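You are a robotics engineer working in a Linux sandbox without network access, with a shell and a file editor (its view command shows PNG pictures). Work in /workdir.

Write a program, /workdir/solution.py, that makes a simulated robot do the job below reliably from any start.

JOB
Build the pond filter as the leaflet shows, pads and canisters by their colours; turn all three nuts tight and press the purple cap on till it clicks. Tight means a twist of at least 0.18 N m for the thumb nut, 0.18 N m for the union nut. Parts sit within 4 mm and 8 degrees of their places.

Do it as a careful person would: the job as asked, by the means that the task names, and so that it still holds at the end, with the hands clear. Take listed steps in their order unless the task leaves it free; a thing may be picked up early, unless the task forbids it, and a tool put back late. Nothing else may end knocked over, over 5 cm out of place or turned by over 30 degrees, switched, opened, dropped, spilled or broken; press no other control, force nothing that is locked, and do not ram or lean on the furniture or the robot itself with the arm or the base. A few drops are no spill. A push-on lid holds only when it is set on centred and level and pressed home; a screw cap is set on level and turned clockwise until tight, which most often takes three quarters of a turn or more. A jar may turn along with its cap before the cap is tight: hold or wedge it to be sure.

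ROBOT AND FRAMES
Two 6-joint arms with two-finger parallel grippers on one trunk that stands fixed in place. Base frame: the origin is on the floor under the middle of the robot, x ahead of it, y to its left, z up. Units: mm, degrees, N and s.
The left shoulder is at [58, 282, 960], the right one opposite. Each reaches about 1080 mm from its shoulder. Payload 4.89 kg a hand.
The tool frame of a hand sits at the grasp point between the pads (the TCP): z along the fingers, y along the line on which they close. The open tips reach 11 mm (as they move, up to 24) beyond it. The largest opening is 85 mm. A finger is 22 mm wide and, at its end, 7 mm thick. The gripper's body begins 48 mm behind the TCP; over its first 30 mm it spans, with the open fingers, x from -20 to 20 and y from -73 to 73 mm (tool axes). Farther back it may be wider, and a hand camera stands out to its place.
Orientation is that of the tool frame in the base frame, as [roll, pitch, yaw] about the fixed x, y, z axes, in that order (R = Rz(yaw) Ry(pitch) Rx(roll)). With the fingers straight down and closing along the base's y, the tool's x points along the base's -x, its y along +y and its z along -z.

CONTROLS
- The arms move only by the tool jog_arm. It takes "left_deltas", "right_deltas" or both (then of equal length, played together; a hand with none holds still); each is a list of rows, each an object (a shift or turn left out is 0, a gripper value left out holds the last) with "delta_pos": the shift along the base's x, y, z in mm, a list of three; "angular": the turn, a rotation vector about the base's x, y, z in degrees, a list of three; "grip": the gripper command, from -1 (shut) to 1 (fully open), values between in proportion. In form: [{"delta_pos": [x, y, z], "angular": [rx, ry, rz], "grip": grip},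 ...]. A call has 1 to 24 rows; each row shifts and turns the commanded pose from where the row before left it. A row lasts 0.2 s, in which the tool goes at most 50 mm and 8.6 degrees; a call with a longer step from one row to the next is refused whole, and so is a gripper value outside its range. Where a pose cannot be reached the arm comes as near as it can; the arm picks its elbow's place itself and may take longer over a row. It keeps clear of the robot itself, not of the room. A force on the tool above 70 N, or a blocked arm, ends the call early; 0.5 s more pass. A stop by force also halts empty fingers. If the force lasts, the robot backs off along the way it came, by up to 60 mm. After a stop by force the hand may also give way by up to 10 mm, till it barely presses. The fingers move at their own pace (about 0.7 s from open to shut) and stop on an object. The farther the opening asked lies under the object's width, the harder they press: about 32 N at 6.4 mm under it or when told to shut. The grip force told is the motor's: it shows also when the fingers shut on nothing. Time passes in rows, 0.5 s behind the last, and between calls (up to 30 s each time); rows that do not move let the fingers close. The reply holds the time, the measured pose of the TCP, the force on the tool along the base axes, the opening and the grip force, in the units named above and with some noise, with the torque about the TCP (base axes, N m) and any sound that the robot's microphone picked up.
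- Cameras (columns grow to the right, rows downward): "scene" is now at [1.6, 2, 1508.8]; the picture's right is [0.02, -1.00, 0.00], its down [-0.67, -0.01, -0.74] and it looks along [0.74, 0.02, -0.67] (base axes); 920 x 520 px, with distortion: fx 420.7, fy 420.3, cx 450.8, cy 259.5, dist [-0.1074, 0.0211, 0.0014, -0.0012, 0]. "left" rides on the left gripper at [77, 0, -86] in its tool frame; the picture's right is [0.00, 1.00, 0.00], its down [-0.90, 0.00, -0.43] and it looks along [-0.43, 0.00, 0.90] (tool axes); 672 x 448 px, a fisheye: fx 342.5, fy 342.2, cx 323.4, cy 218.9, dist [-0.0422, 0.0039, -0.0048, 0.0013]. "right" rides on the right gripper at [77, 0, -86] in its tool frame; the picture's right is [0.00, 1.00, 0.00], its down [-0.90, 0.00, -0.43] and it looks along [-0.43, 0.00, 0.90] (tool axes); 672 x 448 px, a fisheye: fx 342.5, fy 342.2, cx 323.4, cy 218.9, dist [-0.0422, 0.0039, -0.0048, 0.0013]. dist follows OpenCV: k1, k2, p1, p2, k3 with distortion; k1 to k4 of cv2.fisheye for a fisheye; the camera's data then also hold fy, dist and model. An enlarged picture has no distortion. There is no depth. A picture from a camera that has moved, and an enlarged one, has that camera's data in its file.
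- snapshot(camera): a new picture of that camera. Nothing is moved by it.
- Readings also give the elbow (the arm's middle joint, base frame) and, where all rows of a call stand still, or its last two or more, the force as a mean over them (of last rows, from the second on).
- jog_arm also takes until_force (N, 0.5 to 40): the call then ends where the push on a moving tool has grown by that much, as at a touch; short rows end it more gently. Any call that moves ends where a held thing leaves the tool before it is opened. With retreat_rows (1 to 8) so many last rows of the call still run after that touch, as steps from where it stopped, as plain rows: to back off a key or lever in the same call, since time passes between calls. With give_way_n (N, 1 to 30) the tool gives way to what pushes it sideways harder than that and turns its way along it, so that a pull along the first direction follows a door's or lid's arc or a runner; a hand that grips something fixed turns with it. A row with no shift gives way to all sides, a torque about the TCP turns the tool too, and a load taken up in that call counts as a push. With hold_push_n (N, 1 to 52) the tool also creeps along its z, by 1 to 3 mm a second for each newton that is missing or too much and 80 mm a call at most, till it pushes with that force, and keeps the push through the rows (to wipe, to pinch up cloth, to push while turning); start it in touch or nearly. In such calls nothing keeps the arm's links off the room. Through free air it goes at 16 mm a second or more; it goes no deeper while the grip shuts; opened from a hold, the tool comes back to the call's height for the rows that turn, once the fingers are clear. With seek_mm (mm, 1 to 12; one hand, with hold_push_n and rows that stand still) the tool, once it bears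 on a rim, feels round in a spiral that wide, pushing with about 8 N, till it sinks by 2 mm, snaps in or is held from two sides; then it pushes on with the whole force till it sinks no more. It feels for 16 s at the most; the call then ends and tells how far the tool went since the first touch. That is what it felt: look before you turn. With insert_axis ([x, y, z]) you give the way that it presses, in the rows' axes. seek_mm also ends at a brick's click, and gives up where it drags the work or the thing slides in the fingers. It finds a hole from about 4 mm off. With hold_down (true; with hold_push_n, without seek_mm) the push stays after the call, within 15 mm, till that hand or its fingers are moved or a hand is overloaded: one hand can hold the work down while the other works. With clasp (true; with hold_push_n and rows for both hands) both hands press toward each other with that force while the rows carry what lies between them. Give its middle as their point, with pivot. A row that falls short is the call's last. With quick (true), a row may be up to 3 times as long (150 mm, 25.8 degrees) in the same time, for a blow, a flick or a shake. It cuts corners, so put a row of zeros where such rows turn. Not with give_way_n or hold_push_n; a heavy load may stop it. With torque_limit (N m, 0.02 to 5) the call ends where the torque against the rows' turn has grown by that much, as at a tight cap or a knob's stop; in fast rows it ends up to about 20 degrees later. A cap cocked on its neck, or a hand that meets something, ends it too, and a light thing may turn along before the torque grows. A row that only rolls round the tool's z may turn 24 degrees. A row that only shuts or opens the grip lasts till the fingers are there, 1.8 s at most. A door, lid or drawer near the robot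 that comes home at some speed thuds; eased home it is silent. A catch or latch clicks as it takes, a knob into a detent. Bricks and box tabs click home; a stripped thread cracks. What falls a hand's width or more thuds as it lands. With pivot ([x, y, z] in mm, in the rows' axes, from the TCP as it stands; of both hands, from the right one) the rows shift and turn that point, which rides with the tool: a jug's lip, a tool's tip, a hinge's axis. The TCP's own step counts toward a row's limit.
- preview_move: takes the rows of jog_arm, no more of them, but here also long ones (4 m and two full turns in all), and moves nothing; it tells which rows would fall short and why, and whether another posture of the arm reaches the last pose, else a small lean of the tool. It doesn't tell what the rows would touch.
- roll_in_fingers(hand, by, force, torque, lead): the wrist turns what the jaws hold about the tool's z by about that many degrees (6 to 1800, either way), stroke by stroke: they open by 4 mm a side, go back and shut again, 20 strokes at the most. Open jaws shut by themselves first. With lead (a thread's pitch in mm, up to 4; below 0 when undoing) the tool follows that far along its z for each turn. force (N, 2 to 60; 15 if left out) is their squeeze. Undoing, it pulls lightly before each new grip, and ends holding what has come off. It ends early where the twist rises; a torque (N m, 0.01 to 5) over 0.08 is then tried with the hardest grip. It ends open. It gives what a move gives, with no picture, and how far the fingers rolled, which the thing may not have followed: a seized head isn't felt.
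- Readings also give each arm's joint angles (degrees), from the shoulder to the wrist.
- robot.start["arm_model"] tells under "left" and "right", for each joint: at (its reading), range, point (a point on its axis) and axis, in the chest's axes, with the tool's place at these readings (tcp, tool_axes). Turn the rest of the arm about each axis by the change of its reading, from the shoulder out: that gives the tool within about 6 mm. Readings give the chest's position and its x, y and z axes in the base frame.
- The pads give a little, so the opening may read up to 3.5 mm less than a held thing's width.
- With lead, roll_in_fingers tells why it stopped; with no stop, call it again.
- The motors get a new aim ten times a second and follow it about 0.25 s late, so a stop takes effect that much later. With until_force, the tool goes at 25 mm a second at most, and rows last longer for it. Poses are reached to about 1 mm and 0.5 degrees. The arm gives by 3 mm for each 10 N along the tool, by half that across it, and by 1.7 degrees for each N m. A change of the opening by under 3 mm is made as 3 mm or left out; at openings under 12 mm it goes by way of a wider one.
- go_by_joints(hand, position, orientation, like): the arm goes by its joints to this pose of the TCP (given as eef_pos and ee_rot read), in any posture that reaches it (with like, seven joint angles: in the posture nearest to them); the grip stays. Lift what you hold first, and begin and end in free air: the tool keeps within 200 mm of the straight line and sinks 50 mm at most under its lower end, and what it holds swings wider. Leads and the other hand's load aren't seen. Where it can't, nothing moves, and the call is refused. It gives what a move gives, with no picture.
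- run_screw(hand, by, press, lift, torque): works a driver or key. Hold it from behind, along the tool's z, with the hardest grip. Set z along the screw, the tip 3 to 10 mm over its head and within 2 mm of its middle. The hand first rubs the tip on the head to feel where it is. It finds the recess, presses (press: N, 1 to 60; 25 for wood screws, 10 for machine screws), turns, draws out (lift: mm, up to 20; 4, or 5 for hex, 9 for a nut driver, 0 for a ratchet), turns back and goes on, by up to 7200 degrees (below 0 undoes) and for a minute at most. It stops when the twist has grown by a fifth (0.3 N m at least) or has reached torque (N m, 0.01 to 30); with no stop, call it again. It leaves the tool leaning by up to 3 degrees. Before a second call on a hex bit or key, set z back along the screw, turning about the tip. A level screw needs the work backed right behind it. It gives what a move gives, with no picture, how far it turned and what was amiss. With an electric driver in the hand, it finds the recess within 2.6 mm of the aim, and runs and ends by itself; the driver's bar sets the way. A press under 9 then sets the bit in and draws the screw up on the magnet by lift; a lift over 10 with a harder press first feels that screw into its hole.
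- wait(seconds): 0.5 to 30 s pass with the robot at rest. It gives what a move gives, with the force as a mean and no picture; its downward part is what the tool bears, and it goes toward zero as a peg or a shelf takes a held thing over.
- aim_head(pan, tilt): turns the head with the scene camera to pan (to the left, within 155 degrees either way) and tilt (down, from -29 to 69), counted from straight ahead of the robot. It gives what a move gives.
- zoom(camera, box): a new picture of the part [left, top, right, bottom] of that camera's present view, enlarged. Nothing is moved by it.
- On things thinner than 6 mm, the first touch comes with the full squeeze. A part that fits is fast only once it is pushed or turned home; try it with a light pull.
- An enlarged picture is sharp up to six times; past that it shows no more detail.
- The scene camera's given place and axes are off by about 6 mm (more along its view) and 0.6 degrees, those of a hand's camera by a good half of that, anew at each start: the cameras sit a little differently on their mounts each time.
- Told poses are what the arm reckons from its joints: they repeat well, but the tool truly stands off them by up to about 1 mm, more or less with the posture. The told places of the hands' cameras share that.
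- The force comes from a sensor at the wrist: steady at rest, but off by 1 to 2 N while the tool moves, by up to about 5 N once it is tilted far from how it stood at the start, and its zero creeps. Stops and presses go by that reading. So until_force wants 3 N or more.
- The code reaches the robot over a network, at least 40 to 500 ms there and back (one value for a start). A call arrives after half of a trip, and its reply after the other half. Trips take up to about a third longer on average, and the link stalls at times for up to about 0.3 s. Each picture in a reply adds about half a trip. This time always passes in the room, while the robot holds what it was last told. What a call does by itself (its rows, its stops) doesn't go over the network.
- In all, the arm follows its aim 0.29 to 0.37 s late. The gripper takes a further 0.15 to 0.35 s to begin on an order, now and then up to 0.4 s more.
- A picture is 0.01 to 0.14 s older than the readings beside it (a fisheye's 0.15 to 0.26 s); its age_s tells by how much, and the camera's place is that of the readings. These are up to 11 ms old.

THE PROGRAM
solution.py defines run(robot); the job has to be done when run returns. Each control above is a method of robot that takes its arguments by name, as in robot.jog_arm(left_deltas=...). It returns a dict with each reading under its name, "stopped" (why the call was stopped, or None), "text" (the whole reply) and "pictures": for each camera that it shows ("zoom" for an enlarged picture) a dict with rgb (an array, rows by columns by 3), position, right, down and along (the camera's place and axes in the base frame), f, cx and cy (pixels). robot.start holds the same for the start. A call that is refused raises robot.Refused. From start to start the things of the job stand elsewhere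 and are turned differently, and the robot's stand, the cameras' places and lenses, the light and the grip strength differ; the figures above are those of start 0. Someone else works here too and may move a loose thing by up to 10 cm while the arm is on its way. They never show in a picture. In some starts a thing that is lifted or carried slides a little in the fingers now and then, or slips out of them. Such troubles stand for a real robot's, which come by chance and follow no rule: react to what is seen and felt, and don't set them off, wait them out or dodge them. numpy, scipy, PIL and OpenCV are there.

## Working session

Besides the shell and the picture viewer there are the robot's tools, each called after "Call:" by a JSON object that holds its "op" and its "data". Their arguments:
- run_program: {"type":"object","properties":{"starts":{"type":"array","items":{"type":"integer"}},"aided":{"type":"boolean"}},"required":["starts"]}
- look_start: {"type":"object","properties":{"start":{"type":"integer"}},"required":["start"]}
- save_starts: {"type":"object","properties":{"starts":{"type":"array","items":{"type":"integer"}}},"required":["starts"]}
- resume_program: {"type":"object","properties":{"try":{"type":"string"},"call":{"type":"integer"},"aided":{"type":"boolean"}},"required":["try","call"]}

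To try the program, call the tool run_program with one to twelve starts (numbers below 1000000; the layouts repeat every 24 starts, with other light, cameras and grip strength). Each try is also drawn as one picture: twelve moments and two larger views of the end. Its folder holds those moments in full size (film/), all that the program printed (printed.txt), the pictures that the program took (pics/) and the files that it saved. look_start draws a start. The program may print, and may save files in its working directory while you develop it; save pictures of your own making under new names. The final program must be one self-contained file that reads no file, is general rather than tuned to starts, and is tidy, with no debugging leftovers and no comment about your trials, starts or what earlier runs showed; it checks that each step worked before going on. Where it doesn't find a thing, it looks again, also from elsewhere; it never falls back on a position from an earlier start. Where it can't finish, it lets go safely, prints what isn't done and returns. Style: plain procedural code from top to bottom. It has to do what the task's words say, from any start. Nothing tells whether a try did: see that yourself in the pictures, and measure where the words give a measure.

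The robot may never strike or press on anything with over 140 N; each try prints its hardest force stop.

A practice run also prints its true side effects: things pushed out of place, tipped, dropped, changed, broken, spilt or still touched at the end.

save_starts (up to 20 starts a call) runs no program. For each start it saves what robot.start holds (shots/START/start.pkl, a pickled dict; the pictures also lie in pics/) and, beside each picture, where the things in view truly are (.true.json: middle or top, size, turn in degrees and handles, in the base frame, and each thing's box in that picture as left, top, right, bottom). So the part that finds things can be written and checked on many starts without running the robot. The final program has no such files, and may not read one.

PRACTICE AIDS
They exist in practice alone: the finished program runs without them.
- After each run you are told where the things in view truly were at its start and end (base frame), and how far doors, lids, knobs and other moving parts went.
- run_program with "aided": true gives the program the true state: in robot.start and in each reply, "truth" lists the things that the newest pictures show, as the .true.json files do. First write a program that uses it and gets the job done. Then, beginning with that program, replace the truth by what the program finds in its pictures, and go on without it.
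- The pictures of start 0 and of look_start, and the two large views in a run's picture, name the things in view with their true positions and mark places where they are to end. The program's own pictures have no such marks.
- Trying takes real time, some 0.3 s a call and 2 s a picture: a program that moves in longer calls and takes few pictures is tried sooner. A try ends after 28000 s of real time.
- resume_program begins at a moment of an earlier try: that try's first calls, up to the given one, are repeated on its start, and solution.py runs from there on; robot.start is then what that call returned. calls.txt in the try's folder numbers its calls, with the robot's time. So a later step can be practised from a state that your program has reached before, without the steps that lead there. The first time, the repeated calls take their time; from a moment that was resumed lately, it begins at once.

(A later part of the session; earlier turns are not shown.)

View /workdir/pics/a.png

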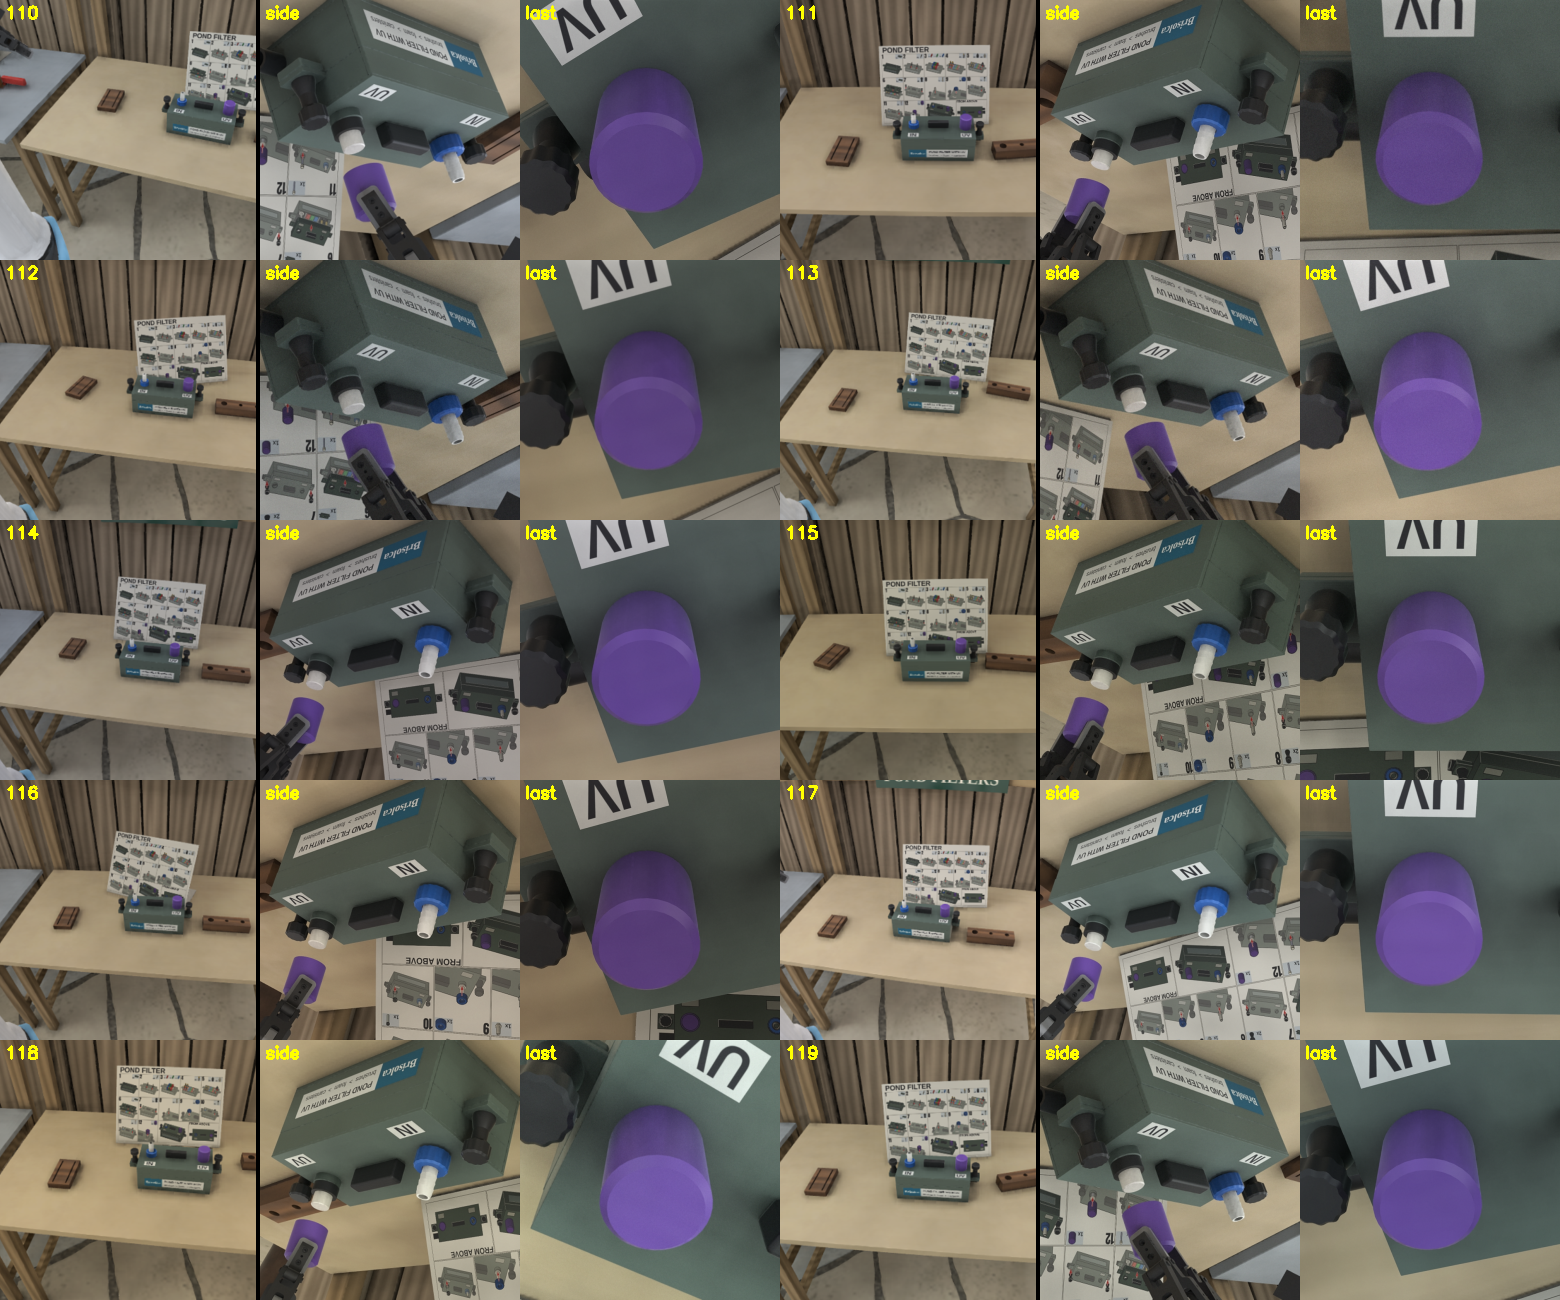

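View /workdir/pics/b.png

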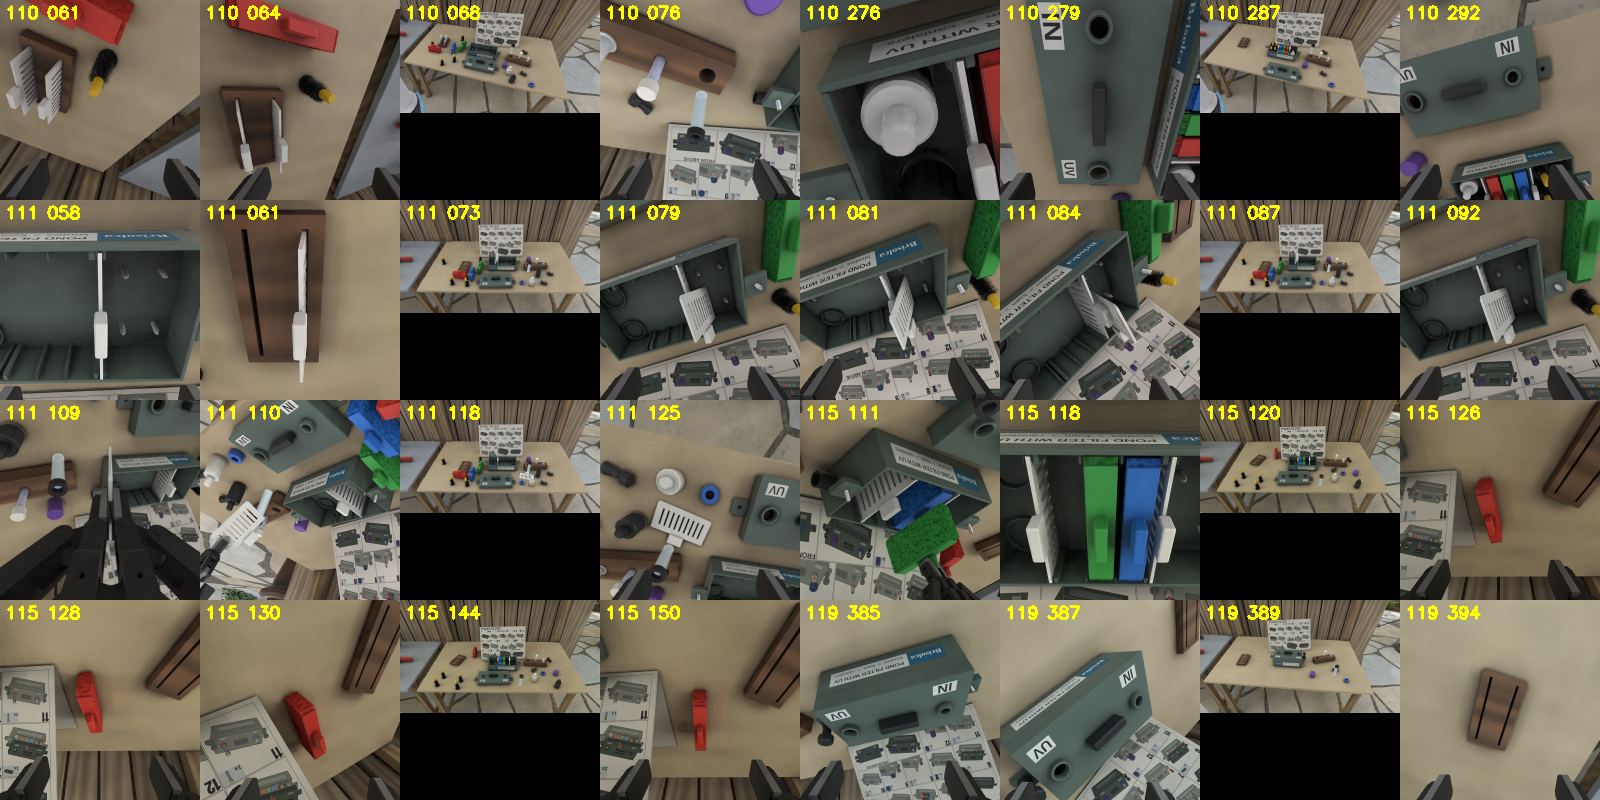

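```bash
cd /workdir && cat > dev/n6.py <<'E'
import cv2,glob,sys,numpy as np
def tile(f,tag,w=260):
    im=cv2.imread(f); s=min(w/im.shape[1],w/im.shape[0]); im=cv2.resize(im,None,fx=s,fy=s,interpolation=cv2.INTER_AREA)
    c=np.zeros((w,w,3),np.uint8); c[:im.shape[0],:im.shape[1]]=im; cv2.putText(c,tag,(5,18),0,.55,(0,255,255),2); return c
ims=[]
for a in sys.argv[1:]:
    d,lo,hi=a.split(':')
    ims+=[tile(f,d.split('start')[-1]+' '+f[-12:-9],215) for f in sorted(glob.glob(f'/workdir/runs/{d}/pics/*_zoom.png')) if int(lo)<=int(f[-12:-9])<=int(hi)]
while len(ims)%8: ims.append(ims[0]*0)
cv2.imwrite('/workdir/pics/a.png',np.vstack([np.hstack(ims[i:i+8]) for i in range(0,len(ims),8)]))
E
python dev/n6.py 043_start119:37:39 043_start119:389:430 043_start115:130:182; sed -n '250,262p' runs/043_start110/calls.txt | tr '\n' ';'; echo; sed -n '116,134p' runs/043_start115/calls.txt | tr '\n' ';'
```

```text
250 565.8 s jog_arm;251 566.0 s zoom;252 569.3 s jog_arm;253 569.5 s zoom;254 572.9 s jog_arm;255 573.0 s zoom;256 576.6 s jog_arm;257 576.7 s zoom;258 588.2 s jog_arm;259 589.6 s jog_arm;260 589.8 s zoom;261 591.8 s jog_arm;262 593.5 s jog_arm;
116 330.0 s zoom;117 331.0 s zoom;118 336.6 s jog_arm;119 337.0 s zoom;120 340.4 s jog_arm;121 340.7 s zoom;122 343.7 s jog_arm;123 344.0 s zoom;124 347.3 s jog_arm;125 347.6 s zoom;126 362.0 s jog_arm;127 362.4 s zoom;128 364.3 s jog_arm;129 366.1 s jog_arm;130 370.0 s jog_arm;131 372.4 s jog_arm;132 373.9 s jog_arm;133 376.9 s jog_arm;134 377.2 s zoom;
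```

View /workdir/pics/a.png

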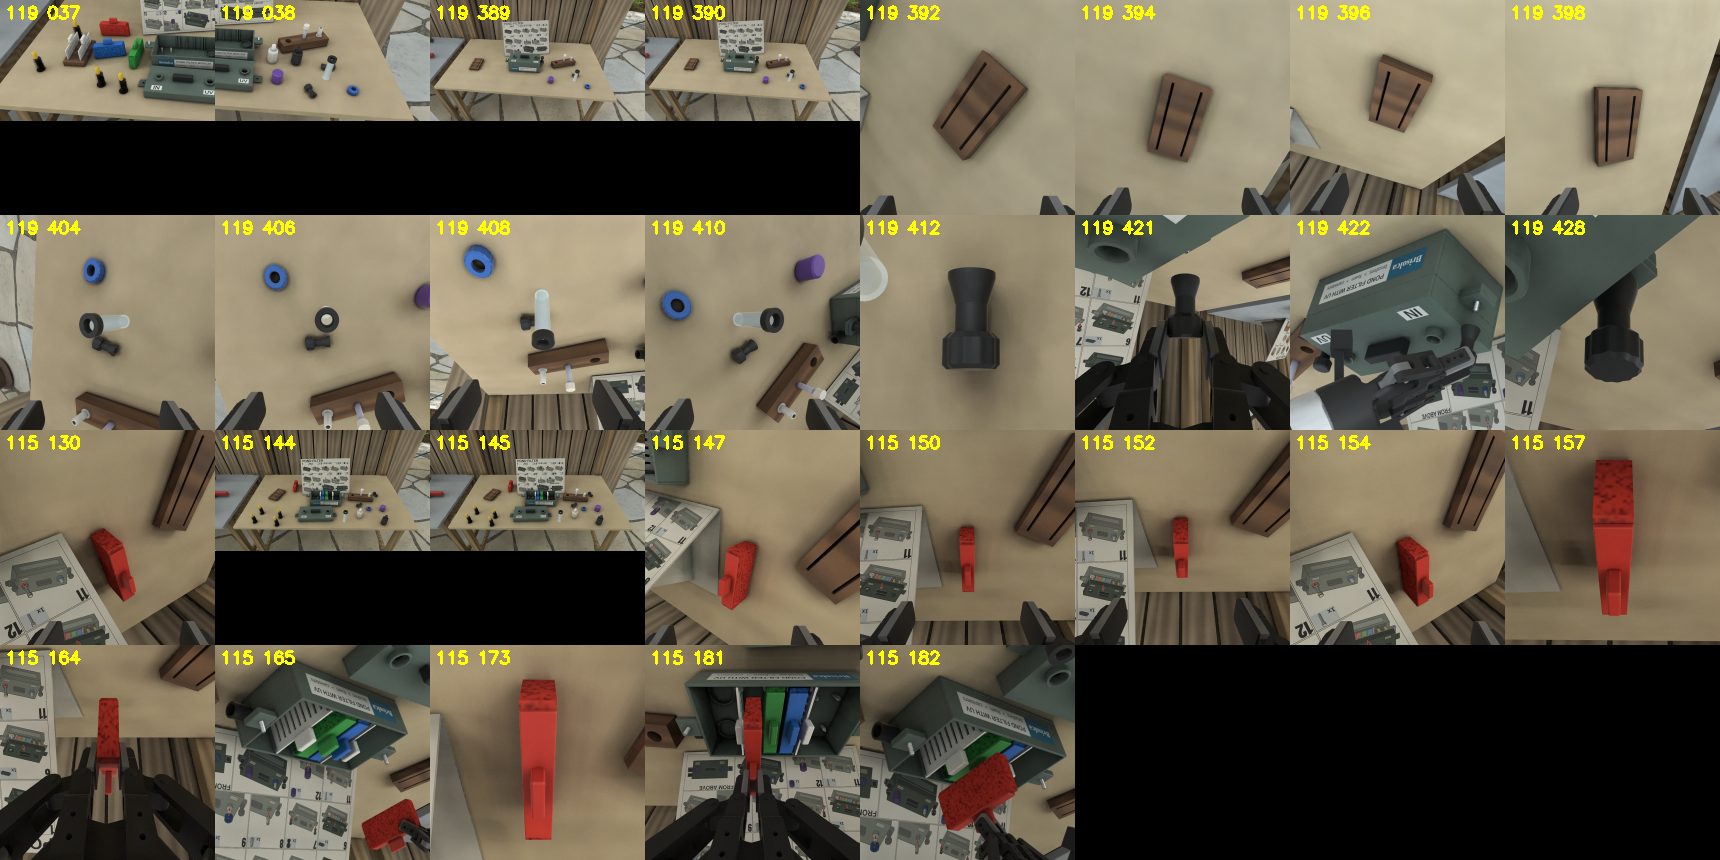

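Call:
{"op": "run_program", "data": {"starts": [120,121,122,123,124,125,126], "aided": false}}

```text
start 120: the program ran to its end; ended at 1541 s after 533 calls; force stops 0; side effects: none; picture: runs/044_start120/film.png
truly, at the start (base frame, mm): filter brush middle [690.0, 200.0, 781.0], turned 145.0 degrees; filter brush middle [724.0, 411.0, 781.0], turned -7.0 degrees; filter brush middle [667.0, 332.0, 781.0], turned -127.0 degrees; filter brush middle [723.0, 510.0, 781.0], turned 141.0 degrees; slotted plate middle [992.0, 363.0, 787.0], turned -116.0 degrees; slotted plate middle [970.0, 320.0, 787.0], turned -116.0 degrees; coarse foam pad middle [747.0, 240.0, 781.0], turned 6.0 degrees; medium foam pad middle [867.0, 191.0, 781.0], turned -93.0 degrees; fine foam pad middle [803.0, 292.0, 781.0], turned 0.0 degrees; zeolite canister middle [697.0, -240.0, 781.0], turned 154.0 degrees; carbon canister middle [718.0, -406.0, 781.0], turned 136.0 degrees; filter lid middle [715.0, 0.0, 769.0], turned -90.0 degrees; quartz sleeve middle [785.0, -217.0, 792.0], turned -72.0 degrees; ultraviolet lamp middle [945.0, -314.0, 796.0], turned -71.0 degrees; hose tail middle [967.0, -379.0, 794.0], turned -71.0 degrees; thumb nut middle [713.0, -344.0, 753.0], turned 177.0 degrees
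truly, at the end (base frame, mm): filter brush middle [860.0, 66.0, 787.0], turned 85.0 degrees; filter brush middle [920.0, 65.0, 787.0], turned -97.0 degrees; filter brush middle [921.0, 101.0, 787.0], turned 158.0 degrees; filter brush middle [860.0, 100.0, 787.0], turned 173.0 degrees; slotted plate middle [890.0, -59.0, 787.0], turned -90.0 degrees; slotted plate middle [891.0, 41.0, 787.0], turned -90.0 degrees; coarse foam pad middle [891.0, 20.0, 787.0], turned 90.0 degrees; medium foam pad middle [890.0, -8.0, 787.0], turned -90.0 degrees; fine foam pad middle [891.0, -38.0, 787.0], turned -90.0 degrees; zeolite canister middle [852.0, -92.0, 787.0], turned 168.0 degrees; carbon canister middle [928.0, -92.0, 787.0], turned 165.0 degrees; filter lid middle [890.0, -1.0, 835.0], turned -90.0 degrees; quartz sleeve middle [890.0, -92.0, 809.0], turned -44.0 degrees; ultraviolet lamp middle [890.0, -92.0, 826.0], turned -46.0 degrees; hose tail middle [890.0, 82.0, 865.0], turned 13.0 degrees; thumb nut middle [890.0, -141.0, 834.0], turned -147.0 degrees
The pond filter is built.

start 121: the program ran to its end; ended at 1268 s after 493 calls; force stops 0; side effects: none; picture: runs/044_start121/film.png
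truly, at the start (base frame, mm): filter brush middle [675.0, 288.0, 781.0], turned 34.0 degrees; filter brush middle [696.0, 529.0, 781.0], turned 156.0 degrees; filter brush middle [809.0, 544.0, 781.0], turned 131.0 degrees; filter brush middle [714.0, 412.0, 781.0], turned 45.0 degrees; slotted plate middle [958.0, 518.0, 787.0], turned -106.0 degrees; slotted plate middle [945.0, 472.0, 787.0], turned -106.0 degrees; coarse foam pad middle [908.0, 353.0, 781.0], turned -102.0 degrees; medium foam pad middle [791.0, 298.0, 781.0], turned -92.0 degrees; fine foam pad middle [929.0, 408.0, 781.0], turned 92.0 degrees; zeolite canister middle [730.0, -166.0, 781.0], turned -83.0 degrees; carbon canister middle [666.0, -283.0, 781.0], turned 160.0 degrees; filter lid middle [715.0, 63.0, 769.0], turned -92.0 degrees; quartz sleeve middle [759.0, -257.0, 792.0], turned -106.0 degrees; ultraviolet lamp middle [897.0, -185.0, 796.0], turned -73.0 degrees; hose tail middle [916.0, -250.0, 794.0], turned -73.0 degrees; thumb nut middle [782.0, -195.0, 753.0], turned -84.0 degrees
truly, at the end (base frame, mm): filter brush middle [919.0, 165.0, 787.0], turned -56.0 degrees; filter brush middle [859.0, 201.0, 787.0], turned 49.0 degrees; filter brush middle [919.0, 201.0, 787.0], turned 176.0 degrees; filter brush middle [859.0, 165.0, 787.0], turned -44.0 degrees; slotted plate middle [890.0, 40.0, 787.0], turned -90.0 degrees; slotted plate middle [890.0, 141.0, 787.0], turned -90.0 degrees; coarse foam pad middle [891.0, 121.0, 787.0], turned -90.0 degrees; medium foam pad middle [891.0, 91.0, 787.0], turned -90.0 degrees; fine foam pad middle [890.0, 63.0, 787.0], turned 90.0 degrees; zeolite canister middle [853.0, 8.0, 787.0], turned -68.0 degrees; carbon canister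 middle [928.0, 7.0, 787.0], turned -169.0 degrees; filter lid middle [890.0, 99.0, 835.0], turned -90.0 degrees; quartz sleeve middle [891.0, 8.0, 809.0], turned -60.0 degrees; ultraviolet lamp middle [890.0, 7.0, 826.0], turned -30.0 degrees; hose tail middle [889.0, 182.0, 865.0], turned -89.0 degrees; thumb nut middle [890.0, -41.0, 834.0], turned -142.0 degrees
The pond filter is built.

start 122: the program ran to its end; ended at 1235 s after 516 calls; force stops 0; side effects: none; picture: runs/044_start122/film.png
truly, at the start (base frame, mm): filter brush middle [746.0, 443.0, 781.0], turned -161.0 degrees; filter brush middle [719.0, 377.0, 781.0], turned 26.0 degrees; filter brush middle [748.0, 521.0, 781.0], turned -109.0 degrees; filter brush middle [906.0, 362.0, 781.0], turned -175.0 degrees; slotted plate middle [963.0, 485.0, 787.0], turned -91.0 degrees; slotted plate middle [962.0, 437.0, 787.0], turned -91.0 degrees; coarse foam pad middle [808.0, 301.0, 781.0], turned -81.0 degrees; medium foam pad middle [915.0, 244.0, 781.0], turned 84.0 degrees; fine foam pad middle [1021.0, 343.0, 781.0], turned -54.0 degrees; zeolite canister middle [667.0, -115.0, 781.0], turned -88.0 degrees; carbon canister middle [716.0, -253.0, 781.0], turned 2.0 degrees; filter lid middle [712.0, 83.0, 769.0], turned -88.0 degrees; quartz sleeve middle [836.0, -454.0, 792.0], turned 175.0 degrees; ultraviolet lamp middle [952.0, -248.0, 796.0], turned -109.0 degrees; hose tail middle [929.0, -312.0, 794.0], turned -109.0 degrees; thumb nut middle [909.0, -400.0, 753.0], turned 75.0 degrees
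truly, at the end (base frame, mm): filter brush middle [920.0, 115.0, 787.0], turned -161.0 degrees; filter brush middle [861.0, 152.0, 787.0], turned -77.0 degrees; filter brush middle [921.0, 151.0, 787.0], turned 145.0 degrees; filter brush middle [861.0, 116.0, 787.0], turned 111.0 degrees; slotted plate middle [890.0, -9.0, 787.0], turned -90.0 degrees; slotted plate middle [891.0, 91.0, 787.0], turned -90.0 degrees; coarse foam pad middle [892.0, 70.0, 787.0], turned -90.0 degrees; medium foam pad middle [891.0, 41.0, 787.0], turned 90.0 degrees; fine foam pad middle [891.0, 13.0, 787.0], turned -90.0 degrees; zeolite canister middle [854.0, -42.0, 787.0], turned -86.0 degrees; carbon canister middle [929.0, -42.0, 787.0], turned 32.0 degrees; filter lid middle [891.0, 50.0, 835.0], turned -90.0 degrees; quartz sleeve middle [892.0, -42.0, 809.0], turned -135.0 degrees; ultraviolet lamp middle [892.0, -42.0, 826.0], turned -75.0 degrees; hose tail middle [891.0, 133.0, 865.0], turned -74.0 degrees; thumb nut middle [891.0, 191.0, 834.0], turned 158.0 degrees
The pond filter is built.

start 123: the program ran to its end; ended at 1506 s after 590 calls; force stops 0; side effects: flt carbon on the floor; picture: runs/044_start123/film.png
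truly, at the start (base frame, mm): filter brush middle [750.0, 246.0, 781.0], turned 85.0 degrees; filter brush middle [844.0, 251.0, 781.0], turned 105.0 degrees; filter brush middle [1044.0, 486.0, 781.0], turned -87.0 degrees; filter brush middle [728.0, 323.0, 781.0], turned -140.0 degrees; slotted plate middle [823.0, 511.0, 787.0], turned -76.0 degrees; slotted plate middle [835.0, 465.0, 787.0], turned -76.0 degrees; coarse foam pad middle [844.0, 301.0, 781.0], turned -91.0 degrees; medium foam pad middle [1022.0, 261.0, 781.0], turned -118.0 degrees; fine foam pad middle [890.0, 387.0, 781.0], turned -79.0 degrees; zeolite canister middle [735.0, -190.0, 781.0], turned -132.0 degrees; carbon canister middle [711.0, -277.0, 781.0], turned 138.0 degrees; filter lid middle [749.0, 46.0, 769.0], turned -92.0 degrees; quartz sleeve middle [793.0, -459.0, 792.0], turned -118.0 degrees; ultraviolet lamp middle [838.0, -250.0, 796.0], turned -88.0 degrees; hose tail middle [840.0, -318.0, 794.0], turned -88.0 degrees; thumb nut middle [998.0, -220.0, 753.0], turned 66.0 degrees
truly, at the end (base frame, mm): filter brush middle [910.0, 114.0, 787.0], turned 23.0 degrees; filter brush middle [969.0, 150.0, 787.0], turned 105.0 degrees; filter brush middle [970.0, 114.0, 787.0], turned -177.0 degrees; filter brush middle [910.0, 150.0, 787.0], turned 131.0 degrees; slotted plate middle [941.0, -9.0, 787.0], turned -90.0 degrees; slotted plate middle [940.0, 90.0, 787.0], turned -90.0 degrees; coarse foam pad middle [941.0, 70.0, 787.0], turned -90.0 degrees; medium foam pad middle [940.0, 41.0, 787.0], turned -90.0 degrees; fine foam pad middle [940.0, 12.0, 787.0], turned -90.0 degrees; zeolite canister middle [735.0, -190.0, 781.0], turned -132.0 degrees; carbon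 canister middle [807.0, -236.0, 19.0], turned 106.0 degrees; filter lid middle [749.0, 46.0, 769.0], turned -92.0 degrees; quartz sleeve middle [793.0, -459.0, 792.0], turned -118.0 degrees; ultraviolet lamp middle [838.0, -250.0, 796.0], turned -88.0 degrees; hose tail middle [840.0, -318.0, 794.0], turned -88.0 degrees; thumb nut middle [998.0, -220.0, 753.0], turned 66.0 degrees
Not done: black canister, white canister, lid, thumb nut, thumb nut, hose tail, union nut, sleeve, lamp, cap

start 124: the program ran to its end; ended at 1333 s after 506 calls; force stops 0; side effects: none; picture: runs/044_start124/film.png
truly, at the start (base frame, mm): filter brush middle [820.0, 407.0, 781.0], turned 109.0 degrees; filter brush middle [954.0, 672.0, 781.0], turned -25.0 degrees; filter brush middle [720.0, 502.0, 781.0], turned -16.0 degrees; filter brush middle [787.0, 317.0, 781.0], turned 155.0 degrees; slotted plate middle [855.0, 545.0, 787.0], turned -89.0 degrees; slotted plate middle [856.0, 497.0, 787.0], turned -89.0 degrees; coarse foam pad middle [898.0, 351.0, 781.0], turned -90.0 degrees; medium foam pad middle [921.0, 290.0, 781.0], turned -92.0 degrees; fine foam pad middle [932.0, 438.0, 781.0], turned -86.0 degrees; zeolite canister middle [711.0, -103.0, 781.0], turned 3.0 degrees; carbon canister middle [759.0, -285.0, 781.0], turned 116.0 degrees; filter lid middle [760.0, 101.0, 769.0], turned -87.0 degrees; quartz sleeve middle [702.0, -218.0, 792.0], turned 160.0 degrees; ultraviolet lamp middle [930.0, -197.0, 796.0], turned -95.0 degrees; hose tail middle [923.0, -265.0, 794.0], turned -95.0 degrees; thumb nut middle [768.0, -146.0, 753.0], turned 92.0 degrees
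truly, at the end (base frame, mm): filter brush middle [909.0, 164.0, 787.0], turned 19.0 degrees; filter brush middle [969.0, 201.0, 787.0], turned -31.0 degrees; filter brush middle [970.0, 164.0, 787.0], turned 170.0 degrees; slotted plate middle [940.0, 40.0, 787.0], turned -90.0 degrees; slotted plate middle [940.0, 140.0, 787.0], turned -90.0 degrees; coarse foam pad middle [940.0, 120.0, 787.0], turned -90.0 degrees; medium foam pad middle [940.0, 90.0, 787.0], turned -90.0 degrees; fine foam pad middle [940.0, 62.0, 787.0], turned -90.0 degrees; zeolite canister middle [901.0, 7.0, 787.0], turned 18.0 degrees; carbon canister middle [978.0, 7.0, 787.0], turned 117.0 degrees; filter lid middle [939.0, 100.0, 835.0], turned -90.0 degrees; quartz sleeve middle [939.0, 8.0, 809.0], turned 162.0 degrees; ultraviolet lamp middle [939.0, 7.0, 826.0], turned -75.0 degrees; hose tail middle [940.0, 183.0, 865.0], turned -79.0 degrees; thumb nut middle [939.0, 240.0, 834.0], turned 65.0 degrees; thumb nut middle [939.0, -42.0, 834.0], turned -118.0 degrees
The pond filter is built.

start 125: the program ran to its end; ended at 1220 s after 484 calls; force stops 0; side effects: none; picture: runs/044_start125/film.png
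truly, at the start (base frame, mm): filter brush middle [676.0, 442.0, 781.0], turned 91.0 degrees; filter brush middle [750.0, 456.0, 781.0], turned 117.0 degrees; filter brush middle [1008.0, 204.0, 781.0], turned 63.0 degrees; filter brush middle [634.0, 267.0, 781.0], turned 168.0 degrees; slotted plate middle [909.0, 475.0, 787.0], turned -111.0 degrees; slotted plate middle [892.0, 430.0, 787.0], turned -111.0 degrees; coarse foam pad middle [733.0, 313.0, 781.0], turned -159.0 degrees; medium foam pad middle [873.0, 230.0, 781.0], turned -92.0 degrees; fine foam pad middle [957.0, 338.0, 781.0], turned -103.0 degrees; zeolite canister middle [728.0, -326.0, 781.0], turned -57.0 degrees; carbon canister middle [650.0, -254.0, 781.0], turned 116.0 degrees; filter lid middle [714.0, 6.0, 769.0], turned -91.0 degrees; quartz sleeve middle [819.0, -283.0, 792.0], turned 150.0 degrees; ultraviolet lamp middle [917.0, -291.0, 796.0], turned -111.0 degrees; hose tail middle [892.0, -354.0, 794.0], turned -111.0 degrees; thumb nut middle [808.0, -445.0, 753.0], turned 135.0 degrees
truly, at the end (base frame, mm): filter brush middle [920.0, 65.0, 787.0], turned 91.0 degrees; filter brush middle [861.0, 65.0, 787.0], turned 29.0 degrees; filter brush middle [921.0, 100.0, 787.0], turned -12.0 degrees; filter brush middle [861.0, 101.0, 787.0], turned 78.0 degrees; slotted plate middle [890.0, -60.0, 787.0], turned -90.0 degrees; slotted plate middle [891.0, 41.0, 787.0], turned -90.0 degrees; coarse foam pad middle [891.0, 20.0, 787.0], turned -90.0 degrees; medium foam pad middle [891.0, -9.0, 787.0], turned -90.0 degrees; fine foam pad middle [891.0, -38.0, 787.0], turned -90.0 degrees; zeolite canister middle [853.0, -93.0, 787.0], turned -42.0 degrees; carbon canister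 middle [928.0, -93.0, 787.0], turned 131.0 degrees; filter lid middle [891.0, 0.0, 835.0], turned -90.0 degrees; quartz sleeve middle [891.0, -92.0, 809.0], turned -180.0 degrees; ultraviolet lamp middle [891.0, -92.0, 826.0], turned -76.0 degrees; hose tail middle [890.0, 83.0, 865.0], turned -105.0 degrees; thumb nut middle [890.0, -141.0, 834.0], turned -147.0 degrees
The pond filter is built.

start 126: the program ran to its end; ended at 1336 s after 507 calls; force stops 0; side effects: none; picture: runs/044_start126/film.png
truly, at the start (base frame, mm): filter brush middle [665.0, 286.0, 781.0], turned -77.0 degrees; filter brush middle [688.0, 373.0, 781.0], turned 125.0 degrees; filter brush middle [902.0, 281.0, 781.0], turned -137.0 degrees; filter brush middle [664.0, 473.0, 781.0], turned -126.0 degrees; slotted plate middle [866.0, 497.0, 787.0], turned -112.0 degrees; slotted plate middle [848.0, 452.0, 787.0], turned -112.0 degrees; coarse foam pad middle [773.0, 301.0, 781.0], turned -68.0 degrees; medium foam pad middle [980.0, 311.0, 781.0], turned 171.0 degrees; fine foam pad middle [798.0, 370.0, 781.0], turned -97.0 degrees; zeolite canister middle [681.0, -156.0, 781.0], turned -81.0 degrees; carbon canister middle [743.0, -218.0, 781.0], turned -180.0 degrees; filter lid middle [679.0, 68.0, 769.0], turned -94.0 degrees; quartz sleeve middle [799.0, -185.0, 792.0], turned 118.0 degrees; ultraviolet lamp middle [895.0, -265.0, 796.0], turned -90.0 degrees; hose tail middle [895.0, -333.0, 794.0], turned -90.0 degrees; thumb nut middle [965.0, -451.0, 753.0], turned 58.0 degrees
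truly, at the end (base frame, mm): filter brush middle [860.0, 115.0, 787.0], turned -152.0 degrees; filter brush middle [860.0, 151.0, 787.0], turned 19.0 degrees; filter brush middle [921.0, 114.0, 787.0], turned -122.0 degrees; filter brush middle [920.0, 151.0, 787.0], turned 130.0 degrees; slotted plate middle [891.0, -9.0, 787.0], turned -90.0 degrees; slotted plate middle [891.0, 91.0, 787.0], turned -90.0 degrees; coarse foam pad middle [891.0, 70.0, 787.0], turned -90.0 degrees; medium foam pad middle [891.0, 41.0, 787.0], turned -89.0 degrees; fine foam pad middle [892.0, 12.0, 787.0], turned -90.0 degrees; zeolite canister middle [853.0, -42.0, 787.0], turned -81.0 degrees; carbon canister middle [928.0, -43.0, 787.0], turned -151.0 degrees; filter lid middle [890.0, 50.0, 835.0], turned -90.0 degrees; quartz sleeve middle [891.0, -42.0, 809.0], turned 134.0 degrees; ultraviolet lamp middle [891.0, -42.0, 826.0], turned -61.0 degrees; hose tail middle [890.0, 132.0, 865.0], turned -75.0 degrees; thumb nut middle [891.0, -91.0, 834.0], turned -149.0 degrees
The pond filter is built.
```

Call:
{"op": "run_program", "data": {"starts": [127,128,129,130,131,132,133], "aided": false}}

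```text
start 127: the program ran to its end; ended at 1309 s after 487 calls; force stops 0; side effects: none; picture: runs/045_start127/film.png
truly, at the start (base frame, mm): filter brush middle [730.0, 305.0, 781.0], turned 98.0 degrees; filter brush middle [944.0, 266.0, 781.0], turned -53.0 degrees; filter brush middle [1029.0, 424.0, 781.0], turned -89.0 degrees; filter brush middle [662.0, 295.0, 781.0], turned -131.0 degrees; slotted plate middle [876.0, 434.0, 787.0], turned -90.0 degrees; slotted plate middle [876.0, 386.0, 787.0], turned -90.0 degrees; coarse foam pad middle [787.0, 252.0, 781.0], turned 96.0 degrees; medium foam pad middle [906.0, 198.0, 781.0], turned -88.0 degrees; fine foam pad middle [827.0, 303.0, 781.0], turned -92.0 degrees; zeolite canister middle [660.0, -206.0, 781.0], turned -146.0 degrees; carbon canister middle [671.0, -272.0, 781.0], turned -176.0 degrees; filter lid middle [727.0, 2.0, 769.0], turned -86.0 degrees; quartz sleeve middle [837.0, -250.0, 792.0], turned -146.0 degrees; ultraviolet lamp middle [941.0, -276.0, 796.0], turned -107.0 degrees; hose tail middle [921.0, -341.0, 794.0], turned -107.0 degrees; thumb nut middle [819.0, -412.0, 753.0], turned 159.0 degrees
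truly, at the end (base frame, mm): filter brush middle [919.0, 64.0, 787.0], turned 116.0 degrees; filter brush middle [920.0, 100.0, 787.0], turned -128.0 degrees; filter brush middle [859.0, 100.0, 787.0], turned -29.0 degrees; filter brush middle [860.0, 65.0, 787.0], turned 154.0 degrees; slotted plate middle [889.0, -59.0, 787.0], turned -89.0 degrees; slotted plate middle [890.0, 41.0, 787.0], turned -90.0 degrees; coarse foam pad middle [890.0, 20.0, 787.0], turned 91.0 degrees; medium foam pad middle [890.0, -10.0, 787.0], turned -90.0 degrees; fine foam pad middle [889.0, -38.0, 787.0], turned -90.0 degrees; zeolite canister middle [852.0, -92.0, 787.0], turned -129.0 degrees; carbon canister middle [928.0, -93.0, 787.0], turned -161.0 degrees; filter lid middle [890.0, 0.0, 835.0], turned -90.0 degrees; quartz sleeve middle [890.0, -92.0, 809.0], turned -110.0 degrees; hose tail middle [890.0, 83.0, 865.0], turned -90.0 degrees; thumb nut middle [890.0, -141.0, 834.0], turned -177.0 degrees; thumb nut middle [889.0, 141.0, 834.0], turned -179.0 degrees
The pond filter is built.

start 128: the program ran to its end; ended at 1447 s after 559 calls; force stops 0; side effects: none; picture: runs/045_start128/film.png
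truly, at the start (base frame, mm): filter brush middle [752.0, 379.0, 781.0], turned 120.0 degrees; filter brush middle [1045.0, 398.0, 781.0], turned 113.0 degrees; filter brush middle [633.0, 222.0, 781.0], turned 95.0 degrees; filter brush middle [747.0, 520.0, 781.0], turned 44.0 degrees; slotted plate middle [948.0, 514.0, 787.0], turned -94.0 degrees; slotted plate middle [945.0, 466.0, 787.0], turned -94.0 degrees; coarse foam pad middle [793.0, 282.0, 781.0], turned -74.0 degrees; medium foam pad middle [943.0, 288.0, 781.0], turned -129.0 degrees; fine foam pad middle [879.0, 410.0, 781.0], turned -85.0 degrees; zeolite canister middle [706.0, -274.0, 781.0], turned -165.0 degrees; carbon canister middle [790.0, -271.0, 781.0], turned -137.0 degrees; filter lid middle [699.0, 24.0, 769.0], turned -90.0 degrees; quartz sleeve middle [671.0, -375.0, 792.0], turned 164.0 degrees; ultraviolet lamp middle [879.0, -269.0, 796.0], turned -97.0 degrees; hose tail middle [871.0, -336.0, 794.0], turned -97.0 degrees; thumb nut middle [750.0, -191.0, 753.0], turned 87.0 degrees
truly, at the end (base frame, mm): filter brush middle [860.0, 116.0, 787.0], turned 30.0 degrees; filter brush middle [860.0, 151.0, 787.0], turned 38.0 degrees; filter brush middle [920.0, 150.0, 787.0], turned 6.0 degrees; slotted plate middle [890.0, -10.0, 787.0], turned -90.0 degrees; slotted plate middle [890.0, 91.0, 787.0], turned -90.0 degrees; coarse foam pad middle [890.0, 71.0, 787.0], turned -90.0 degrees; medium foam pad middle [890.0, 41.0, 787.0], turned -90.0 degrees; fine foam pad middle [890.0, 11.0, 787.0], turned -90.0 degrees; zeolite canister middle [852.0, -42.0, 787.0], turned -150.0 degrees; carbon canister middle [928.0, -41.0, 787.0], turned -107.0 degrees; filter lid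 middle [890.0, 50.0, 835.0], turned -90.0 degrees; quartz sleeve middle [891.0, -42.0, 809.0], turned 179.0 degrees; ultraviolet lamp middle [891.0, -42.0, 826.0], turned -105.0 degrees; hose tail middle [890.0, 134.0, 865.0], turned -89.0 degrees; thumb nut middle [890.0, -91.0, 834.0], turned -161.0 degrees; thumb nut middle [890.0, 191.0, 834.0], turned 79.0 degrees
The pond filter is built.

start 129: the program ran to its end; ended at 1256 s after 504 calls; force stops 0; side effects: none; picture: runs/045_start129/film.png
truly, at the start (base frame, mm): filter brush middle [746.0, 297.0, 781.0], turned -89.0 degrees; filter brush middle [841.0, 623.0, 781.0], turned 178.0 degrees; filter brush middle [682.0, 394.0, 781.0], turned 82.0 degrees; filter brush middle [949.0, 415.0, 781.0], turned 142.0 degrees; slotted plate middle [832.0, 525.0, 787.0], turned -98.0 degrees; slotted plate middle [826.0, 478.0, 787.0], turned -98.0 degrees; coarse foam pad middle [824.0, 366.0, 781.0], turned -90.0 degrees; medium foam pad middle [878.0, 306.0, 781.0], turned -86.0 degrees; fine foam pad middle [802.0, 424.0, 781.0], turned -93.0 degrees; zeolite canister middle [713.0, -140.0, 781.0], turned -46.0 degrees; carbon canister middle [759.0, -281.0, 781.0], turned 9.0 degrees; filter lid middle [696.0, 84.0, 769.0], turned 90.0 degrees; quartz sleeve middle [863.0, -214.0, 792.0], turned -152.0 degrees; ultraviolet lamp middle [954.0, -177.0, 796.0], turned -103.0 degrees; hose tail middle [939.0, -243.0, 794.0], turned -103.0 degrees; thumb nut middle [800.0, -137.0, 753.0], turned -63.0 degrees
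truly, at the end (base frame, mm): filter brush middle [920.0, 165.0, 787.0], turned -179.0 degrees; filter brush middle [860.0, 165.0, 787.0], turned 65.0 degrees; filter brush middle [919.0, 201.0, 787.0], turned 127.0 degrees; filter brush middle [860.0, 201.0, 787.0], turned 38.0 degrees; slotted plate middle [890.0, 41.0, 787.0], turned -90.0 degrees; slotted plate middle [889.0, 141.0, 787.0], turned -90.0 degrees; coarse foam pad middle [890.0, 121.0, 787.0], turned -90.0 degrees; medium foam pad middle [890.0, 91.0, 787.0], turned -90.0 degrees; fine foam pad middle [890.0, 63.0, 787.0], turned -90.0 degrees; zeolite canister middle [852.0, 7.0, 787.0], turned -31.0 degrees; carbon canister middle [928.0, 8.0, 787.0], turned 39.0 degrees; filter lid middle [890.0, 100.0, 835.0], turned -90.0 degrees; quartz sleeve middle [889.0, 8.0, 809.0], turned -158.0 degrees; ultraviolet lamp middle [889.0, 8.0, 826.0], turned -90.0 degrees; hose tail middle [890.0, 183.0, 865.0], turned -136.0 degrees; thumb nut middle [890.0, 241.0, 834.0], turned 84.0 degrees
The pond filter is built.

start 130: the program ran to its end; ended at 1247 s after 498 calls; force stops 0; side effects: none; picture: runs/045_start130/film.png
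truly, at the start (base frame, mm): filter brush middle [993.0, 298.0, 781.0], turned -6.0 degrees; filter brush middle [792.0, 687.0, 781.0], turned -178.0 degrees; filter brush middle [693.0, 541.0, 781.0], turned 42.0 degrees; filter brush middle [981.0, 391.0, 781.0], turned 155.0 degrees; slotted plate middle [855.0, 600.0, 787.0], turned -74.0 degrees; slotted plate middle [868.0, 553.0, 787.0], turned -74.0 degrees; coarse foam pad middle [829.0, 409.0, 781.0], turned -84.0 degrees; medium foam pad middle [802.0, 349.0, 781.0], turned -90.0 degrees; fine foam pad middle [799.0, 482.0, 781.0], turned -83.0 degrees; zeolite canister middle [690.0, -52.0, 781.0], turned 138.0 degrees; carbon canister middle [784.0, -159.0, 781.0], turned -63.0 degrees; filter lid middle [701.0, 153.0, 769.0], turned -89.0 degrees; quartz sleeve middle [716.0, -211.0, 792.0], turned -143.0 degrees; ultraviolet lamp middle [881.0, -142.0, 796.0], turned -99.0 degrees; hose tail middle [871.0, -209.0, 794.0], turned -99.0 degrees; thumb nut middle [778.0, -63.0, 753.0], turned 157.0 degrees
truly, at the end (base frame, mm): filter brush middle [861.0, 251.0, 787.0], turned 69.0 degrees; filter brush middle [921.0, 215.0, 787.0], turned 62.0 degrees; filter brush middle [921.0, 252.0, 787.0], turned -79.0 degrees; filter brush middle [860.0, 216.0, 787.0], turned 86.0 degrees; slotted plate middle [889.0, 92.0, 787.0], turned -90.0 degrees; slotted plate middle [889.0, 192.0, 787.0], turned -90.0 degrees; coarse foam pad middle [889.0, 171.0, 787.0], turned -90.0 degrees; medium foam pad middle [889.0, 142.0, 787.0], turned -90.0 degrees; fine foam pad middle [890.0, 113.0, 787.0], turned -90.0 degrees; zeolite canister middle [852.0, 58.0, 787.0], turned 152.0 degrees; carbon canister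 middle [926.0, 59.0, 787.0], turned -47.0 degrees; filter lid middle [889.0, 151.0, 835.0], turned -90.0 degrees; quartz sleeve middle [889.0, 59.0, 809.0], turned -112.0 degrees; ultraviolet lamp middle [890.0, 60.0, 826.0], turned -75.0 degrees; hose tail middle [890.0, 234.0, 865.0], turned -73.0 degrees; thumb nut middle [890.0, 291.0, 834.0], turned 138.0 degrees
The pond filter is built.

start 131: the program ran to its end; ended at 1374 s after 531 calls; force stops 0; side effects: none; picture: runs/045_start131/film.png
truly, at the start (base frame, mm): filter brush middle [814.0, 519.0, 781.0], turned -44.0 degrees; filter brush middle [822.0, 432.0, 781.0], turned -119.0 degrees; filter brush middle [696.0, 501.0, 781.0], turned -63.0 degrees; filter brush middle [669.0, 441.0, 781.0], turned -77.0 degrees; slotted plate middle [942.0, 525.0, 787.0], turned -91.0 degrees; slotted plate middle [941.0, 477.0, 787.0], turned -91.0 degrees; coarse foam pad middle [854.0, 366.0, 781.0], turned -80.0 degrees; medium foam pad middle [935.0, 293.0, 781.0], turned 99.0 degrees; fine foam pad middle [705.0, 333.0, 781.0], turned -121.0 degrees; zeolite canister middle [756.0, -96.0, 781.0], turned -160.0 degrees; carbon canister middle [653.0, -152.0, 781.0], turned 163.0 degrees; filter lid middle [700.0, 114.0, 769.0], turned -93.0 degrees; quartz sleeve middle [967.0, -95.0, 792.0], turned 173.0 degrees; ultraviolet lamp middle [865.0, -187.0, 796.0], turned -85.0 degrees; hose tail middle [871.0, -255.0, 794.0], turned -85.0 degrees; thumb nut middle [675.0, -338.0, 753.0], turned -3.0 degrees
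truly, at the end (base frame, mm): filter brush middle [920.0, 201.0, 787.0], turned 1.0 degrees; filter brush middle [921.0, 165.0, 787.0], turned 136.0 degrees; filter brush middle [861.0, 200.0, 787.0], turned -167.0 degrees; filter brush middle [861.0, 164.0, 787.0], turned -167.0 degrees; slotted plate middle [891.0, 41.0, 787.0], turned -90.0 degrees; slotted plate middle [891.0, 141.0, 787.0], turned -90.0 degrees; coarse foam pad middle [891.0, 119.0, 787.0], turned -90.0 degrees; medium foam pad middle [891.0, 91.0, 787.0], turned 90.0 degrees; fine foam pad middle [891.0, 61.0, 787.0], turned -90.0 degrees; zeolite canister middle [852.0, 8.0, 787.0], turned -145.0 degrees; carbon canister middle [928.0, 8.0, 787.0], turned 164.0 degrees; filter lid middle [891.0, 100.0, 835.0], turned -90.0 degrees; quartz sleeve middle [891.0, 8.0, 809.0], turned -171.0 degrees; ultraviolet lamp middle [891.0, 8.0, 826.0], turned -60.0 degrees; hose tail middle [891.0, 183.0, 865.0], turned -62.0 degrees; thumb nut middle [890.0, -42.0, 834.0], turned 43.0 degrees
The pond filter is built.

start 132: the program ran to its end; ended at 1224 s after 498 calls; force stops 0; side effects: none; picture: runs/045_start132/film.png
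truly, at the start (base frame, mm): filter brush middle [701.0, 394.0, 781.0], turned 87.0 degrees; filter brush middle [792.0, 639.0, 781.0], turned 149.0 degrees; filter brush middle [674.0, 484.0, 781.0], turned 47.0 degrees; filter brush middle [932.0, 377.0, 781.0], turned -139.0 degrees; slotted plate middle [983.0, 566.0, 787.0], turned -117.0 degrees; slotted plate middle [962.0, 523.0, 787.0], turned -117.0 degrees; coarse foam pad middle [835.0, 361.0, 781.0], turned -75.0 degrees; medium foam pad middle [756.0, 289.0, 781.0], turned 84.0 degrees; fine foam pad middle [765.0, 491.0, 781.0], turned -34.0 degrees; zeolite canister middle [776.0, -165.0, 781.0], turned -60.0 degrees; carbon canister middle [678.0, -313.0, 781.0], turned -31.0 degrees; filter lid middle [695.0, 82.0, 769.0], turned -92.0 degrees; quartz sleeve middle [713.0, -163.0, 792.0], turned -12.0 degrees; ultraviolet lamp middle [895.0, -215.0, 796.0], turned -90.0 degrees; hose tail middle [895.0, -283.0, 794.0], turned -90.0 degrees; thumb nut middle [768.0, -267.0, 753.0], turned -179.0 degrees
truly, at the end (base frame, mm): filter brush middle [860.0, 201.0, 787.0], turned -18.0 degrees; filter brush middle [920.0, 164.0, 787.0], turned 29.0 degrees; filter brush middle [859.0, 165.0, 787.0], turned -42.0 degrees; filter brush middle [920.0, 201.0, 787.0], turned -79.0 degrees; slotted plate middle [890.0, 41.0, 787.0], turned -90.0 degrees; slotted plate middle [891.0, 141.0, 787.0], turned -90.0 degrees; coarse foam pad middle [890.0, 120.0, 787.0], turned -90.0 degrees; medium foam pad middle [890.0, 91.0, 787.0], turned 90.0 degrees; fine foam pad middle [890.0, 62.0, 787.0], turned -90.0 degrees; zeolite canister middle [853.0, 8.0, 787.0], turned -60.0 degrees; carbon canister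 middle [928.0, 8.0, 787.0], turned 0.0 degrees; filter lid middle [889.0, 100.0, 835.0], turned -90.0 degrees; quartz sleeve middle [889.0, 8.0, 809.0], turned -14.0 degrees; ultraviolet lamp middle [890.0, 9.0, 826.0], turned -76.0 degrees; hose tail middle [889.0, 183.0, 865.0], turned -75.0 degrees; thumb nut middle [890.0, 241.0, 834.0], turned 53.0 degrees
The pond filter is built.

start 133: the program ran to its end; ended at 1239 s after 479 calls; force stops 0; side effects: none; picture: runs/045_start133/film.png
truly, at the start (base frame, mm): filter brush middle [879.0, 376.0, 781.0], turned 50.0 degrees; filter brush middle [763.0, 437.0, 781.0], turned 14.0 degrees; filter brush middle [733.0, 556.0, 781.0], turned 177.0 degrees; filter brush middle [880.0, 663.0, 781.0], turned -63.0 degrees; slotted plate middle [915.0, 556.0, 787.0], turned -87.0 degrees; slotted plate middle [917.0, 508.0, 787.0], turned -87.0 degrees; coarse foam pad middle [767.0, 367.0, 781.0], turned 93.0 degrees; medium foam pad middle [846.0, 312.0, 781.0], turned 82.0 degrees; fine foam pad middle [926.0, 456.0, 781.0], turned -97.0 degrees; zeolite canister middle [779.0, -223.0, 781.0], turned 131.0 degrees; carbon canister middle [656.0, -137.0, 781.0], turned 93.0 degrees; filter lid middle [727.0, 99.0, 769.0], turned -83.0 degrees; quartz sleeve middle [967.0, -202.0, 792.0], turned 99.0 degrees; ultraviolet lamp middle [887.0, -180.0, 796.0], turned -93.0 degrees; hose tail middle [883.0, -248.0, 794.0], turned -93.0 degrees; thumb nut middle [648.0, -372.0, 753.0], turned -176.0 degrees
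truly, at the end (base frame, mm): filter brush middle [920.0, 200.0, 787.0], turned 109.0 degrees; filter brush middle [920.0, 165.0, 787.0], turned -90.0 degrees; filter brush middle [861.0, 201.0, 787.0], turned 57.0 degrees; filter brush middle [860.0, 165.0, 787.0], turned -168.0 degrees; slotted plate middle [891.0, 141.0, 787.0], turned -90.0 degrees; coarse foam pad middle [891.0, 121.0, 787.0], turned 90.0 degrees; medium foam pad middle [891.0, 91.0, 787.0], turned 90.0 degrees; fine foam pad middle [891.0, 63.0, 787.0], turned -90.0 degrees; zeolite canister middle [853.0, 8.0, 787.0], turned 148.0 degrees; carbon canister middle [928.0, 8.0, 787.0], turned 93.0 degrees; filter lid middle [890.0, 101.0, 835.0], turned -90.0 degrees; ultraviolet lamp middle [891.0, 9.0, 826.0], turned -60.0 degrees; hose tail middle [890.0, 184.0, 865.0], turned -74.0 degrees; thumb nut middle [890.0, -41.0, 834.0], turned 176.0 degrees; thumb nut middle [890.0, 241.0, 834.0], turned 64.0 degrees; lamp cap middle [890.0, 9.0, 861.0], turned 146.0 degrees
The pond filter is built.
```

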